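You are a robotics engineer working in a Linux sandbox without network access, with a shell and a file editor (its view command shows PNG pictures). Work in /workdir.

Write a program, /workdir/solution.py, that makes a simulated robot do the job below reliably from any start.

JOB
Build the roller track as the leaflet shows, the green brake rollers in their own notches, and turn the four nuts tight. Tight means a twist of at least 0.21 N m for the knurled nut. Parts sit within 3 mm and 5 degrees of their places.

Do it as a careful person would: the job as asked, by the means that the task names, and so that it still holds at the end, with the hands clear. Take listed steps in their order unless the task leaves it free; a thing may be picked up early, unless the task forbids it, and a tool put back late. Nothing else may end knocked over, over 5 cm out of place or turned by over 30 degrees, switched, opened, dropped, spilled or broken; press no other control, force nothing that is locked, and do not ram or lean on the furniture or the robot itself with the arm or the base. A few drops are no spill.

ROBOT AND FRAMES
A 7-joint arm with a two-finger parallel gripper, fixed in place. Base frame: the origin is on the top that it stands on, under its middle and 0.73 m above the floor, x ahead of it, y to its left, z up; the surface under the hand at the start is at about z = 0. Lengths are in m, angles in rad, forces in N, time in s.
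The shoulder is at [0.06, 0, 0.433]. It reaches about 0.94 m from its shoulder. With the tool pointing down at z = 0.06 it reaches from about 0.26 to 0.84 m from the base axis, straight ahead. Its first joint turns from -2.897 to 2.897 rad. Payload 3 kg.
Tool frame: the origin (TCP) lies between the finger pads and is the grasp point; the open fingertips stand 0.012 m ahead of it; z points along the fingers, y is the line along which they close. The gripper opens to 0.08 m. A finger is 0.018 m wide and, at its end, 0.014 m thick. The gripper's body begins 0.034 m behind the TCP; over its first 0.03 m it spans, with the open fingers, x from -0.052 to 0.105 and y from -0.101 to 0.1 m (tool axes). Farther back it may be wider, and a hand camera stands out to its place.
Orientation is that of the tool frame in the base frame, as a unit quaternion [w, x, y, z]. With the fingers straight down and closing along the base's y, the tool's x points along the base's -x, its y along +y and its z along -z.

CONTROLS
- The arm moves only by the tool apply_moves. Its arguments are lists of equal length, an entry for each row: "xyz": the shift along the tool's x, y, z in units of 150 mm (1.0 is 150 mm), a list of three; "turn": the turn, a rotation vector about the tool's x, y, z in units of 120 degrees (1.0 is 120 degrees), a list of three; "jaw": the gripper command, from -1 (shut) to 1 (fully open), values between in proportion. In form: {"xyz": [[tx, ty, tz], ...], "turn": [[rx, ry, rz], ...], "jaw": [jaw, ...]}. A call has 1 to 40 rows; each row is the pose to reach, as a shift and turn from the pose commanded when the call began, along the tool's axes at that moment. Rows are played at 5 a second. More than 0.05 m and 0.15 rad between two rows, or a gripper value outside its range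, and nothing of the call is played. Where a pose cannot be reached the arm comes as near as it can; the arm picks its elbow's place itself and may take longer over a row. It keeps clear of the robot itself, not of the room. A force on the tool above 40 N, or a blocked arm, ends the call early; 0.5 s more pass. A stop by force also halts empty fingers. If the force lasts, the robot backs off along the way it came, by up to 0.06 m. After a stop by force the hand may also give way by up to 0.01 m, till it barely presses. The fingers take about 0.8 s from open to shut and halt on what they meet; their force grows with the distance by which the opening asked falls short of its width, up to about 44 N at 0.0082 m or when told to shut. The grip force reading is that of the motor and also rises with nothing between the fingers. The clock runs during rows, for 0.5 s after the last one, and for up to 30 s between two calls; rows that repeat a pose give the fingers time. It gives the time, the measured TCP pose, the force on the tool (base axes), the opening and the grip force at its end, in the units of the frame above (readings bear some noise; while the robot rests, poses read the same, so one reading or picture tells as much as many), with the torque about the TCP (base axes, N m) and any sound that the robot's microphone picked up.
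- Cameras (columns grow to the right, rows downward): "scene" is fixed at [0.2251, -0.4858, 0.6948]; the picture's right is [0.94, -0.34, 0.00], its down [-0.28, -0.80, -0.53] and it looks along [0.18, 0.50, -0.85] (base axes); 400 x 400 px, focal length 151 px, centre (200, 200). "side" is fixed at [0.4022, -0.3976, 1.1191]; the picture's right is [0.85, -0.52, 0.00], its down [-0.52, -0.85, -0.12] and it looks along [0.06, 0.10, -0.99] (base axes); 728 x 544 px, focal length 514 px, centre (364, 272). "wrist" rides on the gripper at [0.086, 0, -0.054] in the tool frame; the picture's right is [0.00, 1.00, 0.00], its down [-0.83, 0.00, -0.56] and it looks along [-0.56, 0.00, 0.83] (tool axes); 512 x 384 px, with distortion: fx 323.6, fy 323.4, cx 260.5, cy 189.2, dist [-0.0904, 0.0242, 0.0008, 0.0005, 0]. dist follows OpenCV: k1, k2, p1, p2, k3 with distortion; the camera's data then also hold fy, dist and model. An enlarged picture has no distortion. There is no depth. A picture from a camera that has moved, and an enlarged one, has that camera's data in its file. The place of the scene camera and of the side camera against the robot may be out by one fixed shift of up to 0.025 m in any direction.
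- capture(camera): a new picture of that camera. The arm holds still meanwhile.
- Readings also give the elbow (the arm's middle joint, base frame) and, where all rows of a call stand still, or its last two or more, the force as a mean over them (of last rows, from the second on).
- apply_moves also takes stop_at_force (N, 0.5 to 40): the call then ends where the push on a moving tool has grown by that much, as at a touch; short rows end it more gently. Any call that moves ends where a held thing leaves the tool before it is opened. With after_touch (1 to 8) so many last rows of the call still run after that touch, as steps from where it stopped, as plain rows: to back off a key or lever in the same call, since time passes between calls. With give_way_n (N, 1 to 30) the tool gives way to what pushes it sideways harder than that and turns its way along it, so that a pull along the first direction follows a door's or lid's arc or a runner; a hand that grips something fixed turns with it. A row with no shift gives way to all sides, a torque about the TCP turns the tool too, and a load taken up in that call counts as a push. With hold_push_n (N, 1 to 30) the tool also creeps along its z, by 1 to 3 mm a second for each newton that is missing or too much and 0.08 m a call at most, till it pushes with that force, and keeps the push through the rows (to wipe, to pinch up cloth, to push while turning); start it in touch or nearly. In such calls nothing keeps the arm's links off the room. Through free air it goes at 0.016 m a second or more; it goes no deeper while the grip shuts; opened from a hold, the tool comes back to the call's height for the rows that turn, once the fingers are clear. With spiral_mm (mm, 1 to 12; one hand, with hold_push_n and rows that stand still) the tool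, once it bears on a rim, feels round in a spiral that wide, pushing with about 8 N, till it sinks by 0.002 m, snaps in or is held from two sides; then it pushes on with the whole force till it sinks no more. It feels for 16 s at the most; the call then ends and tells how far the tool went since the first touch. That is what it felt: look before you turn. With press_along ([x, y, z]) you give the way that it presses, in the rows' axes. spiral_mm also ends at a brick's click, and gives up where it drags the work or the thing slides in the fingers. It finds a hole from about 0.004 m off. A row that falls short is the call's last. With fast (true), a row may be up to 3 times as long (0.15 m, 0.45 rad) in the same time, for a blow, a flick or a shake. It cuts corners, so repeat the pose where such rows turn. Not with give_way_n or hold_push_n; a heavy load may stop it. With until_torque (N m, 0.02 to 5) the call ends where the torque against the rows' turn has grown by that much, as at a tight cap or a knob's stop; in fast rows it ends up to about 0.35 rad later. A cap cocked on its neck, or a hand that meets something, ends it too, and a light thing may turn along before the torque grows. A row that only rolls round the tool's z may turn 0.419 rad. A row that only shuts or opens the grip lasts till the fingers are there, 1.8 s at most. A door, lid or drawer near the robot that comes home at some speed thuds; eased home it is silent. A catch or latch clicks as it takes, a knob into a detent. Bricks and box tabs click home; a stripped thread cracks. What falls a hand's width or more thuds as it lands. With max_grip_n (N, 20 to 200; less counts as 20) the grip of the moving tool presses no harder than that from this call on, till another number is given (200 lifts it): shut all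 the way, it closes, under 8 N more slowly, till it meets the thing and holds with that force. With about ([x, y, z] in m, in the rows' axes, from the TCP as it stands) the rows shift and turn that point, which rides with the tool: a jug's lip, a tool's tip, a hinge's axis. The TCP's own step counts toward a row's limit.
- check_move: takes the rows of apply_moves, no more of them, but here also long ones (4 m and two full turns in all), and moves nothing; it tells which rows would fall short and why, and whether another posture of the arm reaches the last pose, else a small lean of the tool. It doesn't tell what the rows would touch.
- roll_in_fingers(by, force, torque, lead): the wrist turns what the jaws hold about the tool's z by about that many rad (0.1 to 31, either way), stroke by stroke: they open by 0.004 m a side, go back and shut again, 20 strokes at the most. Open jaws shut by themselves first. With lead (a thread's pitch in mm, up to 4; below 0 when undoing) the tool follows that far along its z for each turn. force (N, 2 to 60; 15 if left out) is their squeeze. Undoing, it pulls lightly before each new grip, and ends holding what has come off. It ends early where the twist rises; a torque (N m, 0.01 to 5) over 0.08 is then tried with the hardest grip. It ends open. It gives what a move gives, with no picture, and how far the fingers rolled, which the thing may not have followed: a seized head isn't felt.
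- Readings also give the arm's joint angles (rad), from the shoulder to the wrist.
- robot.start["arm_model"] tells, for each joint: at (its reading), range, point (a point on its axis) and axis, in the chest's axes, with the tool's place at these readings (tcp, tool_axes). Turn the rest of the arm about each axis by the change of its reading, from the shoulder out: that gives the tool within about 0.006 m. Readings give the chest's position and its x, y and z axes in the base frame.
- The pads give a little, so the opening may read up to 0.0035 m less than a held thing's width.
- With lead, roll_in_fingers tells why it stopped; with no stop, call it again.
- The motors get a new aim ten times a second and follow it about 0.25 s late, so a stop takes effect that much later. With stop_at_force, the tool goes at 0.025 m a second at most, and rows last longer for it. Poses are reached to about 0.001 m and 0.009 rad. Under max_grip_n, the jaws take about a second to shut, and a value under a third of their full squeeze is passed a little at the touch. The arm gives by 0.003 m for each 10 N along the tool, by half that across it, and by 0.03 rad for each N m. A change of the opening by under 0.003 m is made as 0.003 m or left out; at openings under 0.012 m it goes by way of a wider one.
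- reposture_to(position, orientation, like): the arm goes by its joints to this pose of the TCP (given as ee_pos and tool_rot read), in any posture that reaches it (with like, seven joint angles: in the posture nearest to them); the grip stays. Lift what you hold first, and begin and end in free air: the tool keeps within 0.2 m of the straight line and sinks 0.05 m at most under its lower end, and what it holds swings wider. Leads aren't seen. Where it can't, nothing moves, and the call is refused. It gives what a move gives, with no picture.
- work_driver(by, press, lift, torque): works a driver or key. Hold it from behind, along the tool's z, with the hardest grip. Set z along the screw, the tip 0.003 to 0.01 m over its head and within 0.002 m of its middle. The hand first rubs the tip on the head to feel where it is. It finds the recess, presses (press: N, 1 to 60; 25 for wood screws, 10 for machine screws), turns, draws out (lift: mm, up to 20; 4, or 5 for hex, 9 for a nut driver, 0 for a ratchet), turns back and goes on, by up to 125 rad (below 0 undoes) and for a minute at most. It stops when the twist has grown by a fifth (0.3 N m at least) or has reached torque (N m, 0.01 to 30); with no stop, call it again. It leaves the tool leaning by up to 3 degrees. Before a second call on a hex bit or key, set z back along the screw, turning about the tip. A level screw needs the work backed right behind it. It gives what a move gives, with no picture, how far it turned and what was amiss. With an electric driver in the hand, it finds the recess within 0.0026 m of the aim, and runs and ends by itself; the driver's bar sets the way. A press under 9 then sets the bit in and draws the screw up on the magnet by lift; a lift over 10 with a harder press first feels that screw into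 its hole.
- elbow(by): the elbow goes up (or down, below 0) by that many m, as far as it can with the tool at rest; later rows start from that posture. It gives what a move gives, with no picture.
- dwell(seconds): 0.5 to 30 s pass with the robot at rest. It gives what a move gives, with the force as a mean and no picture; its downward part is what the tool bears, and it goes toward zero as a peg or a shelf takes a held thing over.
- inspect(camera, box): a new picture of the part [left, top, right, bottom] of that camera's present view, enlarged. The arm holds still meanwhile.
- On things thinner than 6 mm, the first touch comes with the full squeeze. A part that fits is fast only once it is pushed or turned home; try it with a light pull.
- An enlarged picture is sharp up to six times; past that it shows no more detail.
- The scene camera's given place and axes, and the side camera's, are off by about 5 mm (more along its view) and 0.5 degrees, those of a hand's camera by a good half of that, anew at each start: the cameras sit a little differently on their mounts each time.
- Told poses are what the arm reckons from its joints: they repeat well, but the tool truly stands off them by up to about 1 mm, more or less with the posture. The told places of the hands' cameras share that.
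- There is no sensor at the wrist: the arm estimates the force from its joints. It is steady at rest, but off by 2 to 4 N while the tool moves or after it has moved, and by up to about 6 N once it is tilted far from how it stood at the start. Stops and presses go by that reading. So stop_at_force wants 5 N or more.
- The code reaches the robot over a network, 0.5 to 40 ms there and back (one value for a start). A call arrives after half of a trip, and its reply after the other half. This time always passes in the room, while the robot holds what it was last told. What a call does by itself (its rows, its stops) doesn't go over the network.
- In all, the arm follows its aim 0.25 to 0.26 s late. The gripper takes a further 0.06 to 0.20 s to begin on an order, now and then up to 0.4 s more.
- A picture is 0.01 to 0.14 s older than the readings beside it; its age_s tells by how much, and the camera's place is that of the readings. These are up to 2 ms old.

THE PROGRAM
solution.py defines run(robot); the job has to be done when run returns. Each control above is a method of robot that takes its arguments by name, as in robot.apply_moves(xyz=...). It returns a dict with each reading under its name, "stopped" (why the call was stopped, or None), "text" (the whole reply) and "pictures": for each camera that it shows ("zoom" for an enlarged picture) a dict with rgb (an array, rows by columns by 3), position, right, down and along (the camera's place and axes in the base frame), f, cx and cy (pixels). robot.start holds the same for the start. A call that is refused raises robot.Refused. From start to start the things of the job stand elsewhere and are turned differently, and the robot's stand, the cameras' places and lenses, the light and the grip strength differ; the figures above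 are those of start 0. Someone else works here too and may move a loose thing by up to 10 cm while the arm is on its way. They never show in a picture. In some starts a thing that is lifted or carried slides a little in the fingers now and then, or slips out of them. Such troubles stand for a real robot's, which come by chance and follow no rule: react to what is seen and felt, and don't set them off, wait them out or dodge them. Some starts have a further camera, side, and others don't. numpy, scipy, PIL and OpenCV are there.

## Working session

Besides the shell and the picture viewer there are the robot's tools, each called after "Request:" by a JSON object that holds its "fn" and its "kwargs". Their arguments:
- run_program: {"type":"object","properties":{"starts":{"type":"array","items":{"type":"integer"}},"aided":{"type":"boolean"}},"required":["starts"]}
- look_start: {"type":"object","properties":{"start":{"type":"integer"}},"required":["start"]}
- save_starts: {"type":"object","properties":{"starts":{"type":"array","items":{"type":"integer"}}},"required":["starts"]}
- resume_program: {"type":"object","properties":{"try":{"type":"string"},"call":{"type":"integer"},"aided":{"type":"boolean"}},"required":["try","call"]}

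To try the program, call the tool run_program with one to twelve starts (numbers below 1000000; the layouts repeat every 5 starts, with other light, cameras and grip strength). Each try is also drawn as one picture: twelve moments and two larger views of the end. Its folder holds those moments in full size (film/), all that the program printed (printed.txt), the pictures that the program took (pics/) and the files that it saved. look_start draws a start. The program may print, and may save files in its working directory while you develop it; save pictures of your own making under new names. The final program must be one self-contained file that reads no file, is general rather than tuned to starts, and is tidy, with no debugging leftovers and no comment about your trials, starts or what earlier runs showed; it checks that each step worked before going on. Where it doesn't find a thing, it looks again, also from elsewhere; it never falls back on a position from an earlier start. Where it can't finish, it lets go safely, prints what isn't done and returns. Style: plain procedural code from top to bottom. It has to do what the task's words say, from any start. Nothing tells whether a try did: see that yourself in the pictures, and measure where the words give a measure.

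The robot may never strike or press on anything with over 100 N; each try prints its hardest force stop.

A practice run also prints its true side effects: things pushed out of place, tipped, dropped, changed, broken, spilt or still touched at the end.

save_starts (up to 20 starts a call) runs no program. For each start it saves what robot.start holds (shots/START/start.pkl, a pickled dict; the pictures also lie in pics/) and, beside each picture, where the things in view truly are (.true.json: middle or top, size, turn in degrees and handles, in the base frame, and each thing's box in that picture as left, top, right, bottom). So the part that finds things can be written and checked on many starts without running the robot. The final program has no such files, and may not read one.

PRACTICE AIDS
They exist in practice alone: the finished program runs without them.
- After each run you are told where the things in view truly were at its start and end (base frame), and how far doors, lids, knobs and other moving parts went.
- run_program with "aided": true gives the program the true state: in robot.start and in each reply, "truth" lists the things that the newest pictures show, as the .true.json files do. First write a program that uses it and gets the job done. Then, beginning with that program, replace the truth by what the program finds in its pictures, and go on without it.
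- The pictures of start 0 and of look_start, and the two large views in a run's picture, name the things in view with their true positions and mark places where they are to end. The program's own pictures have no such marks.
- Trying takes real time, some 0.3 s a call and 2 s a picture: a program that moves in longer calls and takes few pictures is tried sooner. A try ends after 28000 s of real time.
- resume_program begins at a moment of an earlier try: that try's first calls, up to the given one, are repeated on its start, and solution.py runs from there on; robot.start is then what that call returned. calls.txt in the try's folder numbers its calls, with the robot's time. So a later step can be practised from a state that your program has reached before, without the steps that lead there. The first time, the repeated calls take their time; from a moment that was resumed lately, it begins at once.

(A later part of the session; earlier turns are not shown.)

```bash
cd /workdir; ls; cat build.sh; wc -l dev/p*.py solution.py; cat dev/p1_geo.py
```

```text
build.sh
dev
lg
pics
runs
shots
solution.py
start0
v
#!/bin/bash
# build.sh [dbg [trial.py [statefile]]]
cd /workdir
cat dev/p1_geo.py dev/p2_see.py dev/p3_move.py dev/p4_job.py > solution.py
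if [ "$1" = dbg ]; then cat dev/dbg.py >> solution.py
  [ -n "$2" ] && cat "$2" >> solution.py
  [ -n "$3" ] && echo "STATE = '$(base64 -w0 $3)'" >> solution.py
fi
python3 -m pyflakes solution.py 2>/dev/null | head; python3 -c "import ast;ast.parse(open('solution.py').read())"
   237 dev/p1_geo.py
   553 dev/p2_see.py
   182 dev/p3_move.py
   589 dev/p4_job.py
  1561 solution.py
  3122 total
"""Builds the roller track of the leaflet: rollers and end stop, then the rails, then the nuts.

Things are found by fitting simple solid models to the edges in the hand camera's pictures.
Poses are 4 x 4 matrices in the base frame; lengths are in m and angles in rad.
"""
import contextlib
import itertools

import cv2
import numpy as np
from scipy.spatial.transform import Rotation

inv = np.linalg.inv
norm = np.linalg.norm
QUARTER = np.pi / 2


# ---------------------------------------------------------------- geometry

def pose(place=(0, 0, 0), turn=(0, 0, 0)):
    T = np.eye(4)
    T[:3, :3] = cv2.Rodrigues(np.array(turn, float))[0]
    T[:3, 3] = place
    return T


def level(place, yaw=0.0):
    return pose(place, (0, 0, yaw))


def raised(T, height):
    return pose((0, 0, height)) @ T


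def backed(tool, by):
    return tool @ pose((0, 0, -by))


def apply(T, points):
    return np.asarray(points, float) @ T[:3, :3].T + T[:3, 3]


def difference(A, B):
    """The shift and the turn that lead from A to B, in A's axes."""
    D = inv(A) @ B
    return D[:3, 3], Rotation.from_matrix(D[:3, :3]).as_rotvec()


def distance(A, B):
    return norm(A[:3, 3] - B[:3, 3])


def heading(T):
    return np.arctan2(T[1, 0], T[0, 0])


def between(a, b):
    """The pose midway between two points, with its x toward the second."""
    x, y, z = b - a
    return level((a + b) / 2, np.arctan2(y, x)) @ pose(turn=(0, -np.arctan2(z, np.hypot(x, y)), 0))


def both_ways(*amounts):
    return [0] + [sign * amount for amount in amounts for sign in (1, -1)]


def box(x, y, z, bevel=0.0):
    """The corners of a box with the given extents."""
    corners = np.array(list(itertools.product(x, y, z)), float)
    if not bevel:
        return corners
    inward = np.sign(corners.mean(0) - corners) * bevel
    return np.vstack([corners + inward * keep for keep in 1 - np.eye(3)])


def drum(rings, axis):
    """The corners of a round solid, given as (radius, place along the axis) pairs."""
    a = np.linspace(0, 2 * np.pi, 48, endpoint=False)
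    corners = [np.c_[r * np.cos(a), r * np.sin(a), np.full(len(a), at)] for r, at in rings]
    return np.roll(np.vstack(corners), axis + 1, axis=1)


def dots(solids, spacing):
    """Points spread through these boxes."""
    points = []
    for solid in solids:
        axes = [np.linspace(a, b, 2 + int((b - a) / spacing)) for a, b in zip(solid.min(0), solid.max(0))]
        points.append(np.array(list(itertools.product(*axes))))
    return np.vstack(points)


def blocks(T, solids, is_round=False, margin=0.0):
    """Solids as obstacles, boxes or else cylinders along x: for each, the way into its axes and half its size."""
    way = inv(T)
    return [(pose(-(s.min(0) + s.max(0)) / 2) @ way, np.ptp(s, axis=0) / 2 + margin, is_round) for s in solids]


def among(obstacles, points):
    """These points in the axes of each obstacle, with the obstacles' half sizes and whether they are round."""
    way, half, is_round = (np.array(column) for column in zip(*obstacles))
    return points @ way[:, :3, :3].transpose(0, 2, 1) + way[:, None, :3, 3], half[:, None], is_round


def gaps(points, obstacles):
    """The distance from each obstacle to each of these points; below zero inside it."""
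    local, half, is_round = among(obstacles, points)
    out = np.abs(local) - half
    out[is_round, :, 1] = norm(local[is_round, :, 1:], axis=2) - half[is_round, :, 1]
    out[is_round, :, 2] = -1
    return norm(np.maximum(out, 0), axis=2) + np.minimum(out.max(2), 0)


def clearance(points, obstacles):
    return gaps(points, obstacles).min()


def near(T, obstacles, within):
    return list(itertools.compress(obstacles, gaps(T[None, :3, 3], obstacles)[:, 0] < within)) if obstacles else []


def hidden(eye, points, obstacles):
    """Tells which points lie behind an obstacle."""
    local, half, is_round = among(obstacles, np.vstack([eye, points]))
    start = local[:, :1]
    ray = local[:, 1:] - start + 1e-12
    a, b = (-half - start) / ray, (half - start) / ray
    enter = np.maximum(np.minimum(a, b).max(2), 0)
    leave = np.minimum(np.maximum(a, b).min(2), 1 - 0.002 / norm(ray, axis=2))
    start, ray = start[..., 1:], ray[..., 1:]
    nearest = start + ray * np.clip(-(start * ray).sum(2) / (ray * ray).sum(2), enter, leave)[..., None]
    return ((enter < leave) & (~is_round[:, None] | (norm(nearest, axis=2) < half[..., 1]))).any(0)


# ---------------------------------------------------------------- the kit

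SIDES = (-1, 1)
DARK = (-0.35, -0.35, -0.35)
WALL_TOP = 0.045
STUD_TOP = 0.0752
STUDS = list(itertools.product((-0.186, 0.186), (-0.081, 0.081)))
NOTCHES = 0.1337 - 0.04187 * np.arange(8)  # counted from the end stop's slot
SLOT = 0.1637
THREAD = 0.007  # how far a nut runs down its stud
PITCH = 0.001
TIGHT = 0.21
SWING = 0.9  # how far the hand may turn either way over a stud, with the leaflet behind it

# A part's origin is its middle; x runs along it and z is up. The fingers close along its y.
#   tint:    weighs the logarithms of red, green and blue so that it outscores its surroundings
#   marks:   dark discs on it (holes, bearings), each with the way it faces
#   nest:    the piece of tray or holder that stands round it
#   rest:    the height of its middle as it is laid out
#   heights: the heights at which its ends may lie after a fall, and lies: the ways it may then be turned
#   rise:    where it is held, above its middle
#   entry:   how deep it goes into its seat, and drop: from how high above that it may be let go
#   play, stray, slide: how far a guess at its pose may be out: as laid out, after a fall, in the fingers
#   blur:    the least slide in the fingers that the camera can tell
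FRAME = dict(
    name='frame', colour='blue', tint=(-1, 0, 1), size=(0.43, 0.19), marks=[],
    solids=[box((-0.2, 0.2), (s * 0.07, s * 0.0918), (0, WALL_TOP), 0.0003) for s in SIDES]
    + [box(x, (-0.075, 0.075), (0, 0.012), 0.0003) for x in ((-0.2, -0.176), (-0.022, 0.002), (0.176, 0.2))]
    + [box((s * 0.185, s * 0.222), (-0.0122, 0.0122), (0, 0.004), 0.0003) for s in SIDES])

STEEL = dict(
    name='steel roller', colour='grey', tint=None, size=(0.162, 0.026),
    solids=[drum([(r, s * x) for s in SIDES for r, x in ((0.013, 0.0635), (0.0115, 0.0665))], 0),
            drum([(r, s * x) for s in SIDES for r, x in ((0.004, 0.08), (0.003, 0.081))], 0)],
    marks=[(drum([(0.011, s * 0.0665)], 0), (s, 0, 0)) for s in SIDES],
    nest=[box((s * 0.07, s * 0.089), (-0.023, 0.023), (-0.026, 0.004)) for s in SIDES]
    + [box((-0.07, 0.07), (-0.019, 0.019), (-0.026, -0.02))],
    rest=0.026, heights=(0.012, 0.036, 0.06), lies=[pose()], rise=0.004, entry=0.013, drop=0.005,
    play=(0.02, 0.02, 0.0045, 0, 0.025, 0.2), stray=(0.02, 0.02, 0.015, 0, 0.15, 0.2),
    slide=(0.005, 0.002, 0.005, 0, 0.1, 0.015), blur=0.0035)

GREEN = dict(STEEL, name='green roller', colour='green')

STOP = dict(
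    name='end stop', colour='red', tint=(1, -1, 0), size=(0.163, 0.0075), marks=[],
    solids=[box((-0.0676, 0.0676), (-0.00375, 0.00375), (-0.033, 0.033), 0.0004),
            box((-0.0815, 0.0815), (-0.00375, 0.00375), (-0.033, -0.0036), 0.0004)],
    nest=[box((-0.055, 0.055), (-0.016, 0.016), (-0.038, -0.013))],
    rest=0.038, heights=(0.01, 0.035, 0.06),
    lies=[pose(turn=(roll, 0, 0)) for roll in both_ways(0.5, 1, QUARTER, 2.1)], rise=0.026, entry=0.03, drop=0.015,
    play=(0.02, 0.02, 0.0015, 0.05, 0.01, 0.2), stray=(0.02, 0.02, 0.015, 0.25, 0.15, 0.2),
    slide=(0.005, 0.001, 0.005, 0, 0.1, 0.01), blur=0.003)

RAIL = dict(
    name='rail', colour='yellow', tint=(1, 0, -1), size=(0.4, 0.02), nest=[],
    solids=[box((-0.2, 0.2), (-0.01, 0.01), (-0.009, 0.009), 0.0005)],
    marks=[(drum([(0.0036, 0.009)], 2) + (s * 0.186, 0, 0), (0, 0, 1)) for s in SIDES],
    rest=0.009, heights=(0.009, 0.032, 0.056, 0.08, 0.105), lies=[pose()],
    rise=0.0085, entry=0.0305, drop=0.004,
    play=(0.03, 0.02, 0.0006, 0, 0.0015, 0.2), stray=(0.03, 0.02, 0.015, 0.03, 0.1, 0.2),
    slide=(0, 0.001, 0.005, 0, 0.1, 0.01), blur=0.0)

NUT = dict(
    name='nut', colour='yellow', tint=(1, 0, -1), size=(0.028, 0.028), nest=[],
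    solids=[drum([(0.0125, -0.0041), (0.0131, -0.0033), (0.0131, 0.0075), (0.0124, 0.0087)], 2),
            drum([(0.0091, -0.0083), (0.0091, 0)], 2)],
    marks=[(drum([(0.0033, 0.0087)], 2), (0, 0, 1)), (drum([(0.0033, -0.0083)], 2), (0, 0, -1))],
    rest=0.0087, heights=(0.011, 0.033, 0.055),
    lies=[pose(), pose(turn=(0, np.pi, 0))]
    + [level((0, 0, 0), k * np.pi / 4) @ pose(turn=(0, QUARTER, 0)) for k in range(8)],
    rise=0.007, entry=0.006, drop=0.003,
    play=(0.02, 0.02, 0.0006, 0, 0, 0), stray=(0.01, 0.01, 0.01, 0.25, 0.25, 0),
    slide=(0.001, 0.001, 0.004, 0, 0.025, 0), blur=0.002)

BENCH_TOP = blocks(pose(), [box((-2, 2), (-2, 2), (-1, 0))])

# The robot: its shoulder and its stand, and its hand in the tool's axes.
SHOULDER = np.array([0.06, 0, 0.433])
STAND = blocks(pose(), [box((-0.21, 0.15), (-0.115, 0.115), (0, 0.1)),
                        box((-0.22, 0.159), (-0.124, 0.124), (0.06, 0.105))])
CAMERA = pose((0.086, 0, -0.054), (0, -0.597, 0))
LENS_IN_CAMERA_AXES = np.array([0, -0.0408, -0.093])
HAND = np.vstack([dots([box((-0.021, 0.021), (-0.101, 0.101), (-0.06, -0.034)),
                        box((-0.031, 0.031), (-0.101, 0.101), (-0.1, -0.06)),
                        box((-0.052, -0.02), (-0.017, 0.017), (-0.09, -0.041))], 0.012),
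                  apply(CAMERA, dots([box((-0.0125, 0.0125), (-0.012, 0.012), (-0.025, 0))], 0.008))])
DOWN = np.diag([-1.0, 1.0, -1.0, 1.0])
YAWS = (-1.85, 1.9)  # the ways the hand can face all over the bench, given its last joint's range


def finger_solids(opening):
    half = opening / 2
    return ([box((-0.009, 0.009), (s * half, s * (half + 0.014)), (-0.01, 0.012)) for s in SIDES]
            + [box((-0.011, 0.011), (s * (half + 0.002), s * (half + y)), (-0.034, z))
               for s in SIDES for y, z in ((0.02, -0.008), (0.028, -0.016))])


def is_roller(part):
    return part is STEEL or part is GREEN


# What the robot knows at present: its last readings, the cameras' corrections, the things seen.
now = dict(jaw=1.0, mount=np.eye(4), white={}, held=None, loose=[], placed=[], nests=[], faults=[])
```

```bash
cd /workdir; cat dev/p2_see.py
```

```text
# ---------------------------------------------------------------- seeing

def as_view(shot, camera):
    u, _, vt = np.linalg.svd(np.c_[shot['right'], shot['down'], shot['along']])
    told = np.eye(4)
    told[:3, :3] = u @ vt
    told[:3, 3] = shot['position']
    if camera == 'wrist':
        told[:3, 3] = now['tool'][:3, 3] + told[:3, :3] @ LENS_IN_CAMERA_AXES
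    rgb = cv2.GaussianBlur(shot['rgb'].astype(np.float32), (0, 0), 0.6)
    tone = np.log(cv2.GaussianBlur(rgb, (0, 0), 0.6) + 3)
    white = now['white'].setdefault(camera, np.median(tone.reshape(-1, 3), 0))
    fingers = blocks(now['tool'], finger_solids(now['width']), margin=0.002)
    return dict(rgb=rgb, tone=tone - white, told=told, camera=told @ now['mount'] if camera == 'wrist' else told,
                f=shot['f'], centre=np.array([shot['cx'], shot['cy']]) - 0.5, fingers=fingers)


def look(robot, camera='wrist', window=None):
    """An undistorted picture of the camera's whole view, or of a window of it."""
    height, width = now['shapes'][camera]
    reply = robot.inspect(camera=camera, box=window or [0, 0, width, height])
    return as_view(reply['pictures']['zoom'], camera)


def look_closer(robot, view, uv):
    """An enlarged picture round these pixels of a whole view of the hand camera."""
    height, width = now['shapes']['wrist']
    size = np.array([width, height])
    half = size / 2 * np.clip(1.5 * (np.ptp(uv, axis=0) / size).max(), 1 / 6, 1)
    middle = view['centre'] + 1.04 * ((uv.min(0) + uv.max(0)) / 2 - view['centre'])
    middle = np.clip(middle, half, size - half)
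    return look(robot, window=[int(v) for v in (*(middle - half), *(middle + half))])


def pixels(view, in_camera):
    return view['f'] * in_camera[..., :2] / in_camera[..., 2:] + view['centre']


def project(view, points):
    return pixels(view, apply(inv(view['camera']), points))


def on_plane(view, uv, height):
    """Where the lines of sight through these pixels meet a level plane."""
    rays = np.c_[(uv - view['centre']) / view['f'], np.ones(len(uv))] @ view['camera'][:3, :3].T
    eye = view['camera'][:3, 3]
    return eye + rays * ((height - eye[2]) / np.minimum(rays[:, 2], -1e-3))[:, None]


def sample(image, uv, mode=cv2.INTER_LINEAR):
    uv = uv.astype(np.float32)
    return cv2.remap(image, uv[..., 0], uv[..., 1], mode, borderMode=cv2.BORDER_REPLICATE)


def coloured(tone, colour):
    red, blue = tone[..., 0] - tone[..., 1], tone[..., 2] - tone[..., 1]
    if colour == 'blue':
        return (blue - red > 0.4) & (blue > 0.15)
    if colour == 'yellow':
        return (blue < -0.62) & (red > 0) & (red < 0.6)
    if colour == 'red':
        return (red > 0.7) & (blue > -0.4)
    if colour == 'green':
        return (red < -0.4) & (blue < -0.1)
    return (np.abs(red) < 0.17) & (np.abs(blue) < 0.2)


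def silhouette(view, to_camera, solid):
    """The corners of a convex solid's outline, in its own axes and in the picture."""
    depth = apply(to_camera, solid)[:, 2] - 0.015
    front = depth > 0
    if not front.any():
        return None
    if not front.all():
        a, b = solid[front][:, None], solid[~front][None]
        share = depth[front][:, None] / (depth[front][:, None] - depth[~front][None])
        solid = np.vstack([solid[front], (a + (b - a) * share[..., None]).reshape(-1, 3)])
    uv = pixels(view, apply(to_camera, solid))
    order = cv2.convexHull(uv.astype(np.float32), returnPoints=False)[:, 0]
    return solid[order], uv[order]


def cover(view, T, solids):
    """The pixels that these solids fill."""
    mask = np.zeros(view['rgb'].shape[:2], np.uint8)
    for solid in solids:
        hull = silhouette(view, inv(view['camera']) @ T, solid)
        if hull is not None:
            cv2.fillConvexPoly(mask, np.round(hull[1] * 8).astype(np.int32), 1, shift=3)
    return mask


def outline(view, T, solid):
    """Points evenly spread on a solid's outline: in its axes, in the picture, and the way outward."""
    to_camera = inv(view['camera']) @ T
    hull = silhouette(view, to_camera, solid)
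    if hull is None:
        return np.zeros((0, 3)), np.zeros((0, 2)), np.zeros((0, 2))
    corners, uv = (np.vstack([h, h[:1]]) for h in hull)
    depth = apply(to_camera, corners)[:, 2]
    run = np.r_[0, np.cumsum(norm(np.diff(uv, axis=0), axis=1))]
    spacing = np.clip(run[-1] / 30, 2, 5)
    at = np.arange(spacing / 2, run[-1], spacing)
    k = np.searchsorted(run, at) - 1
    t = (at - run[k]) / (run[k + 1] - run[k])
    t = t * depth[k] / (t * depth[k] + (1 - t) * depth[k + 1])
    points = corners[k] + (corners[k + 1] - corners[k]) * t[:, None]
    along = uv[k + 1] - uv[k]
    along /= norm(along, axis=1, keepdims=True)
    return points, pixels(view, apply(to_camera, points)), along[:, ::-1] * (1, -1)


def nearest_edges(view, uv, outward, tint, reach):
    """Searches across an outline for a step in colour; gives its offset and whether there is one."""
    steps = np.arange(-reach - 5, reach + 6)
    line = uv[:, None] + outward[:, None] * steps[None, :, None]
    along = outward[:, None, ::-1] * (1, -1)
    profile = np.mean([sample(view['rgb'], line + along * by) for by in (-1.5, 0, 1.5)], 0)
    tone = np.log(profile + 6)
    step = (tone[:, 3:-7] + tone[:, 4:-6] - tone[:, 6:-4] - tone[:, 7:-3]) / 2
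    if tint is None:
        slope = (tone[:, :-10] - tone[:, 3:-7] + tone[:, 7:-3] - tone[:, 10:]) / 2
        shade = np.maximum(np.abs(step.mean(2)) - np.abs(slope.mean(2)), 0)
        strength = np.minimum(0.7 * shade, 0.3) + 1.6 * norm(step - step.mean(2, keepdims=True), axis=2)
    else:
        strength = step @ np.array(tint, float)
    best = np.argmax(strength * (1 - 0.4 * (steps[5:-5] / reach) ** 2), 1)
    rows = np.arange(len(best))
    window = profile[rows[:, None], best[:, None] + np.arange(11)]
    inner, outer = window[:, 1:3].mean(1), window[:, 8:10].mean(1)
    inside = np.einsum('nkc,nc->n', window[:, 3:8] - outer[:, None], inner - outer)
    inside = inside / (((inner - outer) ** 2).sum(1) + 1e-6) - 2.5
    found = strength[rows, best] > (0.07 if tint is None else 0.15)
    return steps[5:-5][best] + np.where(np.abs(inside) < 1.5, inside, 0), found


def edges(view, part, T, reach, obstacles):
    """Pairs the points of a part's outline that should show with the edges found near them."""
    eye = apply(inv(T), view['camera'][:3, 3])
    height, width = view['rgb'].shape[:2]
    filled = cover(view, T, part['solids'])
    marks = [mark for mark, facing in part['marks'] if (eye - mark[0]) @ facing > 0.2 * norm(eye - mark[0])]
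    pairs = [(np.zeros((0, 3)), np.zeros((0, 2)), np.zeros((0, 2)), np.zeros(0, bool))]
    for solid, is_mark in [(s, False) for s in part['solids']] + [(m, True) for m in marks]:
        points, uv, outward = outline(view, T, solid)
        shown = (uv > 6).all(1) & (uv < (width - 7, height - 7)).all(1)
        shown &= ~hidden(view['camera'][:3, 3], apply(T, points), view['fingers'] + obstacles)
        if shown.any() and not is_mark:
            along = outward[:, ::-1] * (1, -1)
            beside = np.stack([uv + outward * a + along * b for a in (2.5, 5) for b in (-2, 0, 2)], 1)
            shown &= ~sample(filled, beside, cv2.INTER_NEAREST).any(1)
        if shown.any():
            points, uv, outward = points[shown], uv[shown], outward[shown]
            offset, found = nearest_edges(view, uv, outward, DARK if is_mark else part['tint'], reach)
            pairs.append((points, uv + outward * offset[:, None], outward, found))
    return [np.concatenate(column) for column in zip(*pairs)]


def misfit(view, T, pairs):
    points, uv, outward, found = pairs
    return np.where(found, ((project(view, apply(T, points)) - uv) * outward).sum(1), 1e3)


def solve(residuals, x, play, scales):
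    """Robust least squares over several views; play tells how far from zero each unknown may lie."""
    free = np.flatnonzero(play)
    prior = 1 / np.asarray(play, float)[free] ** 2
    scale = np.concatenate([np.full(len(r), s) for r, s in zip(residuals(x), scales)])
    x = x.copy()
    for _ in range(4):
        r = np.concatenate(residuals(x))
        J = np.stack([np.concatenate(residuals(x + 1e-6 * np.eye(len(x))[k])) - r for k in free], 1) / 1e-6
        weight = 0.25 / (1 + (r / scale) ** 2) ** 2
        x[free] -= np.linalg.solve(J.T @ (J * weight[:, None]) + np.diag(prior), J.T @ (weight * r) + prior * x[free])
    return x


def fit(views, part, guess, play, obstacles=(), slack=0.015):
    """The pose near the guess at which a part's outline lies on the edges, and how well it does.

    Besides the pose, each view may show the part a little too thick or thin. The agreement is the
    share of the outline that is matched, with the part's ends counting double.
    """
    x = np.zeros(6 + len(views))
    scales = [view['f'] / distance(guess, view['camera']) for view in views]
    for share in (1, 0.6, 0.3, 0, 0):
        reaches = [int(np.clip(share * slack * scale, 3, 40)) for scale in scales]
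        T = guess @ pose(x[:3], x[3:6])
        pairs = [edges(view, part, T, reach, list(obstacles)) for view, reach in zip(views, reaches)]
        if np.median([found.sum() for *_, found in pairs]) < 12:
            return guess, 0.0

        def residuals(x):
            T = guess @ pose(x[:3], x[3:6])
            return [misfit(v, T, p) + swell for v, p, swell in zip(views, pairs, x[6:])]

        x = solve(residuals, x, list(play) + [0.5] * len(views), [reach / 2 for reach in reaches])
    agreement = []
    for r, (points, *_), scale in zip(residuals(x), pairs, scales):
        matched = np.abs(r) < max(1.2, 0.0006 * scale)
        at_end = np.abs(points[:, 0]) > 0.39 * part['size'][0]
        shares = [matched[some].mean() for some, least in ((at_end, 8), (at_end | ~at_end, 0)) if some.sum() > least]
        agreement.append(np.mean(shares or 0))
    return guess @ pose(x[:3], x[3:6]), np.mean(agreement)


def calibrate(views, frame):
    """Finds the hand camera's true mounting together with the frame's pose."""
    play = [0.02, 0.02, 0, 0, 0, 0.1] + [0.004] * 3 + [0.006] * 3 + [0.5]
    x = np.zeros(13)
    for reach in (16, 10, 6, 4, 3):
        pairs = [edges(view, FRAME, frame @ pose(x[:3], x[3:6]), reach, []) for view in views]

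        def residuals(x):
            T, mount = frame @ pose(x[:3], x[3:6]), pose(x[6:9], x[9:12])
            return [misfit(dict(v, camera=v['told'] @ mount), T, p) + x[12] for v, p in zip(views, pairs)]

        x = solve(residuals, x, play, [reach / 2] * len(views))
        now['mount'] = pose(x[6:9], x[9:12])
        for view in views:
            view['camera'] = view['told'] @ now['mount']
    return frame @ pose(x[:3], x[3:6]), np.mean(np.abs(np.concatenate(residuals(x))) < 1.2)


def blobs(mask, least):
    """The outlines of a mask's patches, as pixels."""
    contours, _ = cv2.findContours(mask.astype(np.uint8), cv2.RETR_EXTERNAL, cv2.CHAIN_APPROX_NONE)
    return [c[:, 0].astype(float) for c in contours if cv2.contourArea(c) >= least]


def guesses_by_colour(view, part, masked, height):
    """The ends of the patches that have a part's colour and about its size."""
    mask = cv2.morphologyEx((coloured(view['tone'], part['colour']) & ~masked).astype(np.uint8),
                            cv2.MORPH_CLOSE, np.ones((3, 3), np.uint8))
    length, width = part['size']
    found = []
    for uv in blobs(mask, 25):
        middle, sides, angle = cv2.minAreaRect(on_plane(view, uv, height)[:, :2].astype(np.float32))
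        T = level((*middle, height), np.radians(angle) + (QUARTER if sides[0] < sides[1] else 0))
        short, long = sorted(sides)
        if 0.5 * length < long < 1.3 * length + 0.02 and 0.5 * width < short < width + 0.45 * length + 0.01:
            found.append(apply(T, [(s * long / 2, 0, 0) for s in SIDES]))
    return found


def from_above(view, part, masked, height, cell):
    """The picture as a map of a level plane: its points, their tones, which show and which have a part's colour."""
    steps = np.arange(-160, 161) * cell
    grid = np.dstack([*np.meshgrid(steps, steps), np.zeros((len(steps), len(steps)))])
    grid += on_plane(view, view['centre'][None], height)[0]
    in_camera = apply(inv(view['camera']), grid)
    in_camera[..., 2] = np.maximum(in_camera[..., 2], 1e-3)
    uv = pixels(view, in_camera)
    shown = (uv > 0).all(2) & (uv < view['rgb'].shape[1::-1]).all(2)
    tone = sample(view['tone'], uv)
    own = coloured(tone, part['colour']) & shown & (sample(masked.astype(np.uint8), uv, cv2.INTER_NEAREST) == 0)
    return grid, tone, shown, own


def fullest_line(points):
    """A pose whose x axis runs through the most of these level points."""
    lines = [level(points.mean(0), yaw) for yaw in np.radians(np.arange(0, 180, 2))]
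    offsets = np.arange(-1, 1, 0.002)
    counts = [np.histogram(apply(inv(T), points)[:, 1], offsets - 0.001)[0] for T in lines]
    counts = np.array([np.convolve(count, np.hanning(19), 'same') for count in counts])
    line, offset = np.unravel_index(counts.argmax(), counts.shape)
    return lines[line] @ pose((0, offsets[offset], 0))


def guesses_by_strips(view, part, masked, height):
    """The ends of what may be rails: unbroken strips of their colour, also measured off from either end."""
    grid, _, _, own = from_above(view, part, masked, height, 0.003)
    points, length = grid[own], part['size'][0]
    unused = np.ones(len(points), bool)
    found = []
    for _ in range(5):
        if unused.sum() < 200:
            break
        T = fullest_line(points[unused])
        for _ in range(3):
            along, across, _ = apply(inv(T), points).T
            strip = np.argsort(along)[np.abs(across[np.argsort(along)]) < 0.018]
            pieces = np.split(strip, np.flatnonzero(np.diff(along[strip]) > 0.007) + 1)
            strip = max(pieces, key=lambda piece: unused[piece].sum())
            dx, dy, x, y = cv2.fitLine(points[strip, :2], cv2.DIST_L2, 0, 0.001, 0.001).ravel()
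            T = level((x, y, height), np.arctan2(dy, dx))
        unused[strip] = False
        first, last = np.percentile(apply(inv(T), points[strip])[:, 0], (0.2, 99.8))
        if last - first > 0.3 * length:
            spans = (first, last), (first, first + length), (last - length, last)
            found += [apply(T, [(x, 0, 0) for x in span]) for span in spans]
    return found


def guesses_by_edges(view, part, masked, height):
    """The ends of what may be rollers: pairs of parallel edges with the right colour between them."""
    grid, tone, shown, own = from_above(view, part, masked, height, 0.0015)
    n = len(grid)
    tone = tone - 0.6 * tone.mean(2, keepdims=True)
    gx, gy = (cv2.Sobel(tone, cv2.CV_32F, *axis) / 4 * shown[..., None] for axis in ((1, 0), (0, 1)))
    xx, xy, yy = (gx * gx).sum(2), (gx * gy).sum(2), (gy * gy).sum(2)
    best, best_yaw = np.zeros((n, n), np.float32), np.zeros((n, n))
    for degrees in range(0, 180, 3):
        c, s = np.cos(np.radians(degrees)), np.sin(np.radians(degrees))
        along = np.sqrt(np.abs(c * c * xx + 2 * c * s * xy + s * s * yy))
        across = np.sqrt(np.abs(s * s * xx - 2 * c * s * xy + c * c * yy))
        maps = np.dstack([np.clip(across - 2 * along, 0, 0.1) * 10, np.clip(along, 0, 0.15) / 0.15, own])
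        turn = cv2.getRotationMatrix2D((n // 2, n // 2), degrees, 1)
        side, end, body = cv2.split(cv2.warpAffine(maps.astype(np.float32), turn, (n, n)))
        side = cv2.dilate(cv2.blur(side, (75, 1)), np.ones((3, 1), np.uint8))
        tips = cv2.dilate(cv2.blur(end, (1, 13)), np.ones((1, 9), np.uint8))
        score = np.minimum(np.roll(side, 9, 0), np.roll(side, -9, 0)) * cv2.blur(body, (81, 11)) ** 2
        score *= (0.3 + (np.roll(tips, 44, 1) + np.roll(tips, -44, 1)) / 2) * (1 - cv2.blur(end, (75, 9)))
        score = cv2.warpAffine(score, turn, (n, n), flags=cv2.WARP_INVERSE_MAP | cv2.INTER_LINEAR)
        best_yaw[score > best] = np.radians(degrees)
        best = np.maximum(best, score)
    found = []
    while best.max() > 0.1 and len(found) < 16:
        at = np.unravel_index(best.argmax(), best.shape)
        T = level(grid[at], best_yaw[at])
        best[(np.abs(apply(inv(T), grid)[..., :2]) < (0.09, 0.014)).all(2)] = 0
        eye = apply(inv(T), view['camera'][:3, 3])
        parallax = 0.011 * eye[0] / norm(eye[1:])  # the side that shows is nearer than the axis
        found.append(ends(part, T @ pose((parallax, 0, 0))))
    return found


def guesses(view, part, height, known):
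    """The ends of all that may be a part of this kind at about this height, but for the known things."""
    masked = cover(view, now['tool'], finger_solids(now['width']))
    for kind, T in known:
        if kind['colour'] == part['colour'] and not is_roller(kind):
            masked |= cover(view, T, kind['solids'])
    masked = cv2.dilate(masked, np.ones((5, 5), np.uint8)) > 0
    finder = guesses_by_edges if is_roller(part) else guesses_by_strips if part is RAIL else guesses_by_colour
    found = finder(view, part, masked, height)
    return [guess for guess in found if not coincides(view, part, between(*guess), known, 0.008)]


def coincides(view, part, T, things, within):
    """Tells whether a part at this pose would show where one of these things of its shape does."""
    uv = project(view, ends(part, T))
    return any(kind['size'] == part['size'] and overlap(part, between(*on_plane(view, uv, U[2, 3])), U, within)
               for kind, U in things)


def lies(view, part, guess):
    """The poses, at any height and slant, in which a part would show where the guess does."""
    for heights in itertools.product(part['heights'], repeat=2):
        if np.ptp(heights) < 0.4 * part['size'][0]:
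            T = between(*on_plane(view, project(view, guess), np.array(heights)))
            yield from (T @ lie for lie in part['lies'])


def bench():
    """Axes on the bench under the frame's middle: x along the frame, y toward the leaflet behind it."""
    return level((*now['frame'][:2, 3], 0), now['ahead'] - QUARTER)


def on_bench(along, back, height=0.0):
    return apply(bench(), (along, back, height))


def leaflet():
    """The room that is left to the leaflet, which leans back."""
    return blocks(bench() @ pose((0, 0.125, 0), (-0.49, 0, 0)), [box((-0.33, 0.33), (0, 0.2), (0, 0.31))])


def obstacles(part=None, T=None):
    """All that is known to stand on the bench, but for this loose part."""
    things = now['placed'] + [(kind, U) for kind, U in now['loose'] if kind is not part or not overlap(part, T, U)]
    studs = [box((x - 0.004, x + 0.004), (y - 0.004, y + 0.004), (0, STUD_TOP)) for x, y in STUDS]
    found = blocks(now['frame'], FRAME['solids'] + studs) + leaflet()
    for kind, U in things:
        found += blocks(U, kind['solids'], is_roller(kind))
    for kind, U in now['nests'] + now['loose']:
        found += nest_round(kind, U)
    return found


def nest_round(part, T):
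    return blocks(level((*T[:2, 3], part['rest']), heading(T)), part['nest']) if at_rest(part, T) else []


def at_rest(part, T):
    """Tells whether a part lies level, at the height at which it was laid out."""
    return abs(T[2, 3] - part['rest']) < 0.0045 and abs(T[2, 0]) < 0.04 and T[2, 2] > 0.99


def gleam(view, T):
    """How much brighter than both of its flanks the brightest line along a roller is."""
    eye = apply(inv(T), view['camera'][:3, 3])
    across = np.array([0, -eye[2], eye[1]]) / norm(eye[1:])
    axis = np.linspace(-0.055, 0.055, 23)[:, None, None] * (1, 0, 0)
    points = axis + np.linspace(-0.0115, 0.0115, 13)[:, None] * across
    profile = np.median(sample(view['tone'], project(view, apply(T, points))).mean(2), 0)
    peak = profile.argmax()
    return profile[peak] - max(profile[:peak + 1].min(), profile[peak:].min())


def painted(view, part, T):
    """The share of a part's place in the picture that has its colour."""
    inside = cover(view, T, part['solids']) > 0
    return (coloured(view['tone'], part['colour']) & inside).sum() / (inside.sum() + 1)


def supported(part, T):
    """The pose shifted up and aside till the part is out of the bench and the things that it lies on."""
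    around = obstacles(part, T) + BENCH_TOP
    core = np.linspace(-0.3, 0.3, 9)[:, None] * (part['size'][0], 0, 0)
    nudges = [pose(apply(level((0, 0, 0), heading(T)), (0, aside, 0.0007))) for aside in both_ways(0.001)]
    for _ in range(20):
        if clearance(apply(T, core), around) < np.ptp(part['solids'][0], axis=0).min() / 2 - 0.0015:
            T = max((nudge @ T for nudge in nudges), key=lambda U: clearance(apply(U, core), around))
    return T


def believable(views, part, T):
    """Tells that a part at this pose is inside nothing else, that most of it shows, and that it has its finish."""
    around = obstacles(part, T)
    if distance(supported(part, T), T) > 0.008 or T[2, 3] > 0.1:
        return False
    if not any(gleam(view, T) > 0.22 if part is STEEL else painted(view, part, T) > 0.4 for view in views):
        return False
    return any(len(edges(view, part, T, 3, around)[0]) > 0.55 * len(edges(view, part, T, 3, [])[0]) for view in views)


def best_fits(views, part, starts, play, least, known):
    """Fits a part from all these starts; gives the different poses that agree well enough, the best first.

    A nut's outline also fits it upside down at a slight tilt, so a tilt counts against a nut's pose.
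    """
    def doubt(fitted):
        T, agreement = fitted
        return (np.arccos(np.clip(np.abs(T[2, :3]).max(), 0.99, 1)) if part is NUT else 0) - agreement

    slack = 0.015 if part is STOP else 0.008
    fits = [fit(views, part, T, play, obstacles(part, T) + nest_round(part, T), slack) for T in starts]
    found = []
    for T, agreement in sorted(fits, key=doubt):
        taken = known + [(part, U) for U in found]
        if agreement > least and not all(coincides(view, part, T, taken, 0.014) for view in views):
            found += [T] if believable(views, part, T) else []
    return found


def detect(view, part):
    """The poses of the parts of a kind that lie as they were laid out."""
    starts = [between(*guess) for guess in guesses(view, part, part['rest'], now['placed'])]
    return best_fits([view], part, starts, part['play'], 0.5, now['placed'])


def detect_astray(views, part, hint, within, least):
    """The poses of the parts of a kind, not known as yet, that lie anyhow near a hint."""
    known = now['placed'] + now['loose']
    starts = [T for view in views for guess in guesses(view, part, hint[2, 3], known)
              if distance(between(*guess), hint) < within for T in lies(view, part, guess)]
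    found = best_fits(views, part, starts, part['stray'], least, known)
    if part is NUT:  # from above it looks much the same either way up, so both ways get a close start
        starts = found + [level(T[:3, 3]) @ lie for T in found for lie in part['lies']]
        found = best_fits(views, part, starts, part['stray'], least, known)
    return [supported(part, T) for T in found]


def in_sight(view, points):
    """Tells whether all these points are in the picture and clear of the fingers."""
    height, width = view['rgb'].shape[:2]
    uv = project(view, points)
    inside = (uv > 8).all() and (uv < (width - 8, height - 8)).all()
    ahead = (apply(inv(view['camera']), points)[:, 2] > 0).all()
    return inside and ahead and not hidden(view['camera'][:3, 3], points, view['fingers']).any()


def ends(part, T):
    return apply(T, [(s * part['size'][0] / 2, 0, 0) for s in SIDES])


def loose(part):
    return [T for kind, T in now['loose'] if kind is part]


def forget(part, T):
    now['loose'] = [(kind, U) for kind, U in now['loose'] if kind is not part or not overlap(part, T, U)]


def take_stock(view, parts):
    """Brings the list of loose parts up to date with what a picture shows."""
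    for part in parts:
        found = detect(view, part)
        whole = [T for T in found if in_sight(view, ends(part, T))]
        for T in whole:
            forget(part, T)
        cut = [T for T in found if part is not NUT and not any(overlap(part, T, U) for U in whole + loose(part))]
        now['loose'] += [(part, T) for T in whole + cut]


def overlap(part, A, B, within=0.018):
    """Tells whether two sightings of a kind of part are of the same one."""
    along, across, _ = np.abs(difference(level(A[:3, 3], heading(A)), B)[0])
    parallel = part is NUT or abs(np.sin(heading(A) - heading(B))) < 0.35
    return parallel and across < within and along < max(within, part['size'][0] / 2)


# ---------------------------------------------------------------- the leaflet

def read_drawing(view):
    """The green rollers' notches, if the picture's middle shows the track drawn from above."""
    tone = view['tone']
    masks = {colour: coloured(tone, colour) for colour in ('yellow', 'green', 'blue')}
    masks['red'] = (tone[..., 0] - tone[..., 1] > 0.5) & (tone[..., 2] - tone[..., 1] > -0.35)
    ink = cv2.dilate(np.any(list(masks.values()), axis=0).astype(np.uint8), np.ones((9, 9), np.uint8))
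    middle = np.array(ink.shape[::-1]) / 2
    patches = [uv for uv in blobs(ink, 5000) if cv2.pointPolygonTest(uv.astype(np.float32), tuple(middle), False) > 0]
    if not patches:
        return None
    drawing = cv2.fillPoly(np.zeros_like(ink), [patches[0].astype(np.int32)], 1) > 0
    rails, reds, greens = (sorted(blobs(masks[c] & drawing, 60), key=len)[::-1] for c in ('yellow', 'red', 'green'))
    if len(rails) < 2 or not reds or len(greens) < 2:
        return None
    hull = cv2.convexHull(np.vstack(rails).astype(np.float32))[:, 0]
    rectangle = cv2.boxPoints(cv2.minAreaRect(hull))
    corners = np.array([hull[np.argmin(norm(hull - corner, axis=1))] for corner in rectangle])
    if norm(corners[0] - corners[1]) < norm(corners[1] - corners[2]):
        corners = np.roll(corners, 1, axis=0)
    true_corners = np.float32([(-0.2, -0.091), (0.2, -0.091), (0.2, 0.091), (-0.2, 0.091)])
    plan = cv2.getPerspectiveTransform(corners, true_corners)
    red, *greens = (cv2.perspectiveTransform(uv[None], plan)[0] for uv in reds[:1] + greens[:2])
    places = np.array([(uv.min(0) + uv.max(0)) / 2 for uv in [red] + greens])
    places[:, 0] *= np.sign(places[0, 0])
    notches = [int(np.argmin(np.abs(NOTCHES - x))) for x in places[1:, 0]]
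    errors = places - [(x, 0) for x in (SLOT, *NOTCHES[notches])]
    square = all(np.ptp(uv[:, 0]) < 0.036 and np.ptp(uv[:, 1]) > 0.11 for uv in greens)
    return sorted(notches) if square and np.abs(errors).max() < 0.009 and notches[0] != notches[1] else None


def ink(view):
    """The pixels that are clearly coloured, with the gaps between near ones closed."""
    tone = view['tone']
    strong = (np.ptp(tone, axis=2) > 0.33).astype(np.uint8)
    size = int(view['f'] / 80) | 1
    return cv2.morphologyEx(strong, cv2.MORPH_CLOSE, np.ones((size, size), np.uint8))


def drawings(view):
    """The outlines of the patches of print that may show the track, the most nearly oblong first."""
    found = []
    for uv in blobs(ink(view), 600):
        hull = cv2.convexHull(uv.astype(np.float32))
        short, long = sorted(cv2.minAreaRect(hull)[1])
        if 1.5 < long / short < 4 and long < 200:
            found.append((cv2.contourArea(hull) / (short * long), uv))
    return [uv for _, uv in sorted(found, key=lambda pair: -pair[0])]
```

```bash
cd /workdir; cat dev/p3_move.py
```

```text
# ---------------------------------------------------------------- moving

def note(reply):
    w, x, y, z = reply['tool_rot']
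    now['tool'] = pose(reply['ee_pos'], Rotation.from_quat([x, y, z, w]).as_rotvec())
    now['width'], now['reply'] = reply['width'], reply
    return reply


def hand(place, yaw, tilt=0.0):
    """The tool pointing down, its camera facing along yaw; tilt turns the camera further down."""
    return level(place, yaw) @ pose(turn=(0, tilt, 0)) @ DOWN


def facing(tool):
    return heading(tool @ DOWN)


def viewpoint(target, away, yaw, tilt=0.0):
    """The tool pose from which the camera has a target in the middle of its picture."""
    return hand(target - apply(hand((0, 0, 0), yaw, tilt) @ CAMERA, (0, 0, away)), yaw, tilt)


def from_wrist(tool):
    """How far the shoulder lies from the wrist joint: across the tool's axis, and back along it."""
    x, y, z = apply(inv(tool), SHOULDER)
    return np.hypot(x, y) - 0.088, -z - 0.207


def span(tool):
    """The distance from the shoulder to the wrist; the elbow's range allows 0.213 to 0.72."""
    return np.hypot(*from_wrist(tool))


def strain(tool):
    """Grows as a pose, or the way down to it, nears the ends of the elbow's and the wrist's ranges."""
    bend = np.arctan2(*from_wrist(tool))
    return 20 * max(0.0, 0.232 - span(backed(tool, 0.035))) + 8 * max(0.0, 0.76 - bend)


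def within_reach(tool):
    """The pose moved out or in, till the arm is neither folded nor stretched and the hand is off its base."""
    outward = (tool[:3, 3] - SHOULDER) * (1, 1, 0)
    outward /= norm(outward)
    for _ in range(100):
        if 0.228 < span(tool) < 0.705 and norm(apply(tool, HAND)[:, :2], axis=1).min() > 0.145:
            break
        tool = pose(outward * (0.003 if span(tool) < 0.6 else -0.003)) @ tool
    return tool


def rows_through(start, stations, step):
    rows = []
    for station in stations:
        shift, turn = difference(start, station)
        count = max(1, int(np.ceil(max(norm(shift) / step, norm(turn) / 0.135))))
        rows += [start @ pose(shift * k / count, turn * k / count) for k in range(1, count + 1)]
        start = station
    return rows


def as_rows(start, rows):
    steps = [difference(start, row) for row in rows]
    return dict(xyz=[(shift / 0.15).tolist() for shift, _ in steps],
                turn=[(turn / np.radians(120)).tolist() for _, turn in steps], jaw=[now['jaw']] * len(rows))


def move(robot, *stations, step=0.04, **options):
    """Moves the tool on straight lines through these poses; tells why it stopped, if it did."""
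    start = now['tool']
    rows = rows_through(start, stations, step)
    while rows:
        reply = note(robot.apply_moves(**as_rows(start, rows[:40]), **options))
        if reply['stopped']:
            break
        start, rows = rows[:40][-1], rows[40:]
    return reply['stopped']


def settle(robot, goal):
    """Corrects the tool's pose till it is as near to the goal as the arm can aim."""
    for attempt in range(5):
        shift, turn = difference(now['tool'], goal)
        ease = 1 + attempt / 8
        if norm(shift[:2]) < 0.0006 * ease and abs(shift[2]) < 0.0012 and np.abs(turn).max() < 0.005 * ease:
            break
        if move(robot, now['tool'] @ pose(shift, turn * (np.abs(turn) > 0.004)), step=0.02):
            return False
    return distance(now['tool'], goal) < 0.003


def clear_height():
    """The tool's height at which the fingers and what they hold pass over the work."""
    part = now['held'] and now['held']['part']
    below = part['rise'] - part['solids'][0][:, 2].min() if part else 0.012
    return 0.095 + below


def over(tool):
    return raised(tool, max(0.0, clear_height() - tool[2, 3]))


def route(goal):
    """Up, across and down to the goal, round the places and the turns that the arm cannot reach."""
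    stations = [over(now['tool']), over(goal), goal]
    yaws = [facing(station) for station in stations[:2]]
    if np.ptp(yaws) > 2.5:
        stations.insert(1, hand((now['tool'][:3, 3] + goal[:3, 3]) / 2, np.mean(yaws)))
        stations[1] = over(stations[1])
    return [within_reach(row) for row in rows_through(now['tool'], stations, 0.035)[:-1]] + [goal]


def travel(robot, goal):
    """Goes over the work to a pose; if the arm's posture bars the way, backs away from its base first."""
    carrying = now['held'] is not None
    for _ in range(3):
        unflip(robot)
        move(robot, *route(goal))
        shift, turn = difference(now['tool'], goal)
        if norm(shift) < 0.006 and norm(turn) < 0.04:
            return True
        if carrying and not holding():
            return False
        outward = (now['tool'][:3, 3] - SHOULDER) * (1, 1, 0)
        move(robot, within_reach(over(pose(outward * (0.4 / norm(outward) - 1) / 2) @ now['tool'])))
        untwist(robot)
    return False


def reposture(robot, like):
    reply = now['reply']
    with contextlib.suppress(robot.Refused):
        note(robot.reposture_to(position=reply['ee_pos'], orientation=reply['tool_rot'], like=like))


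def untwist(robot):
    """With the upper arm near upright the first and third joints can wind against each other; this unwinds them."""
    first, second, third, *others = now['reply']['joint angles']
    if abs(second) < 0.35 and abs(third) > 0.35:
        reposture(robot, [first + third, second * np.cos(third), 0, *others])


def unflip(robot):
    """A tilted hand can swing the wrist over, which shortens the reach; this swings it back, in open air."""
    *_, fifth, sixth, _ = now['reply']['joint angles']
    if abs(fifth) > 2 and sixth < 0:
        move(robot, *route(hand(on_bench(-0.15, -0.15, 0.2), now['ahead'] - QUARTER)))
        first, second, third, fourth, fifth, sixth, seventh = now['reply']['joint angles']
        reposture(robot, [first + third, second, 0, fourth, 0, abs(sixth), seventh + fifth])


def reachable(robot, *stations):
    rows = route(stations[0])
    rows = rows[:-3][::1 + len(rows) // 30] + rows[-3:] + list(stations[1:])
    return 'short' not in robot.check_move(**as_rows(now['tool'], rows))['text']


def jaw_for(opening):
    return float(np.clip(opening / 0.04 - 1, -1, 1))


def jaws(robot, opening):
    if jaw_for(opening) != now['jaw']:
        now['jaw'] = jaw_for(opening)
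        move(robot, now['tool'])


def holding():
    """Tells from the opening whether the fingers still have the part."""
    part = now['held'] and now['held']['part']
    return bool(part) and -0.004 < now['width'] - part['size'][1] < (0.062 if part is STOP else 0.003)


def lower(robot, height, step=0.001):
    """Lowers the tool gently till it touches or has reached a height."""
    return move(robot, raised(now['tool'], height - now['tool'][2, 3]), step=step, stop_at_force=9)


def pressing_down(force):
    return dict(hold_push_n=force, press_along=(-now['tool'][2, :3]).tolist())
```

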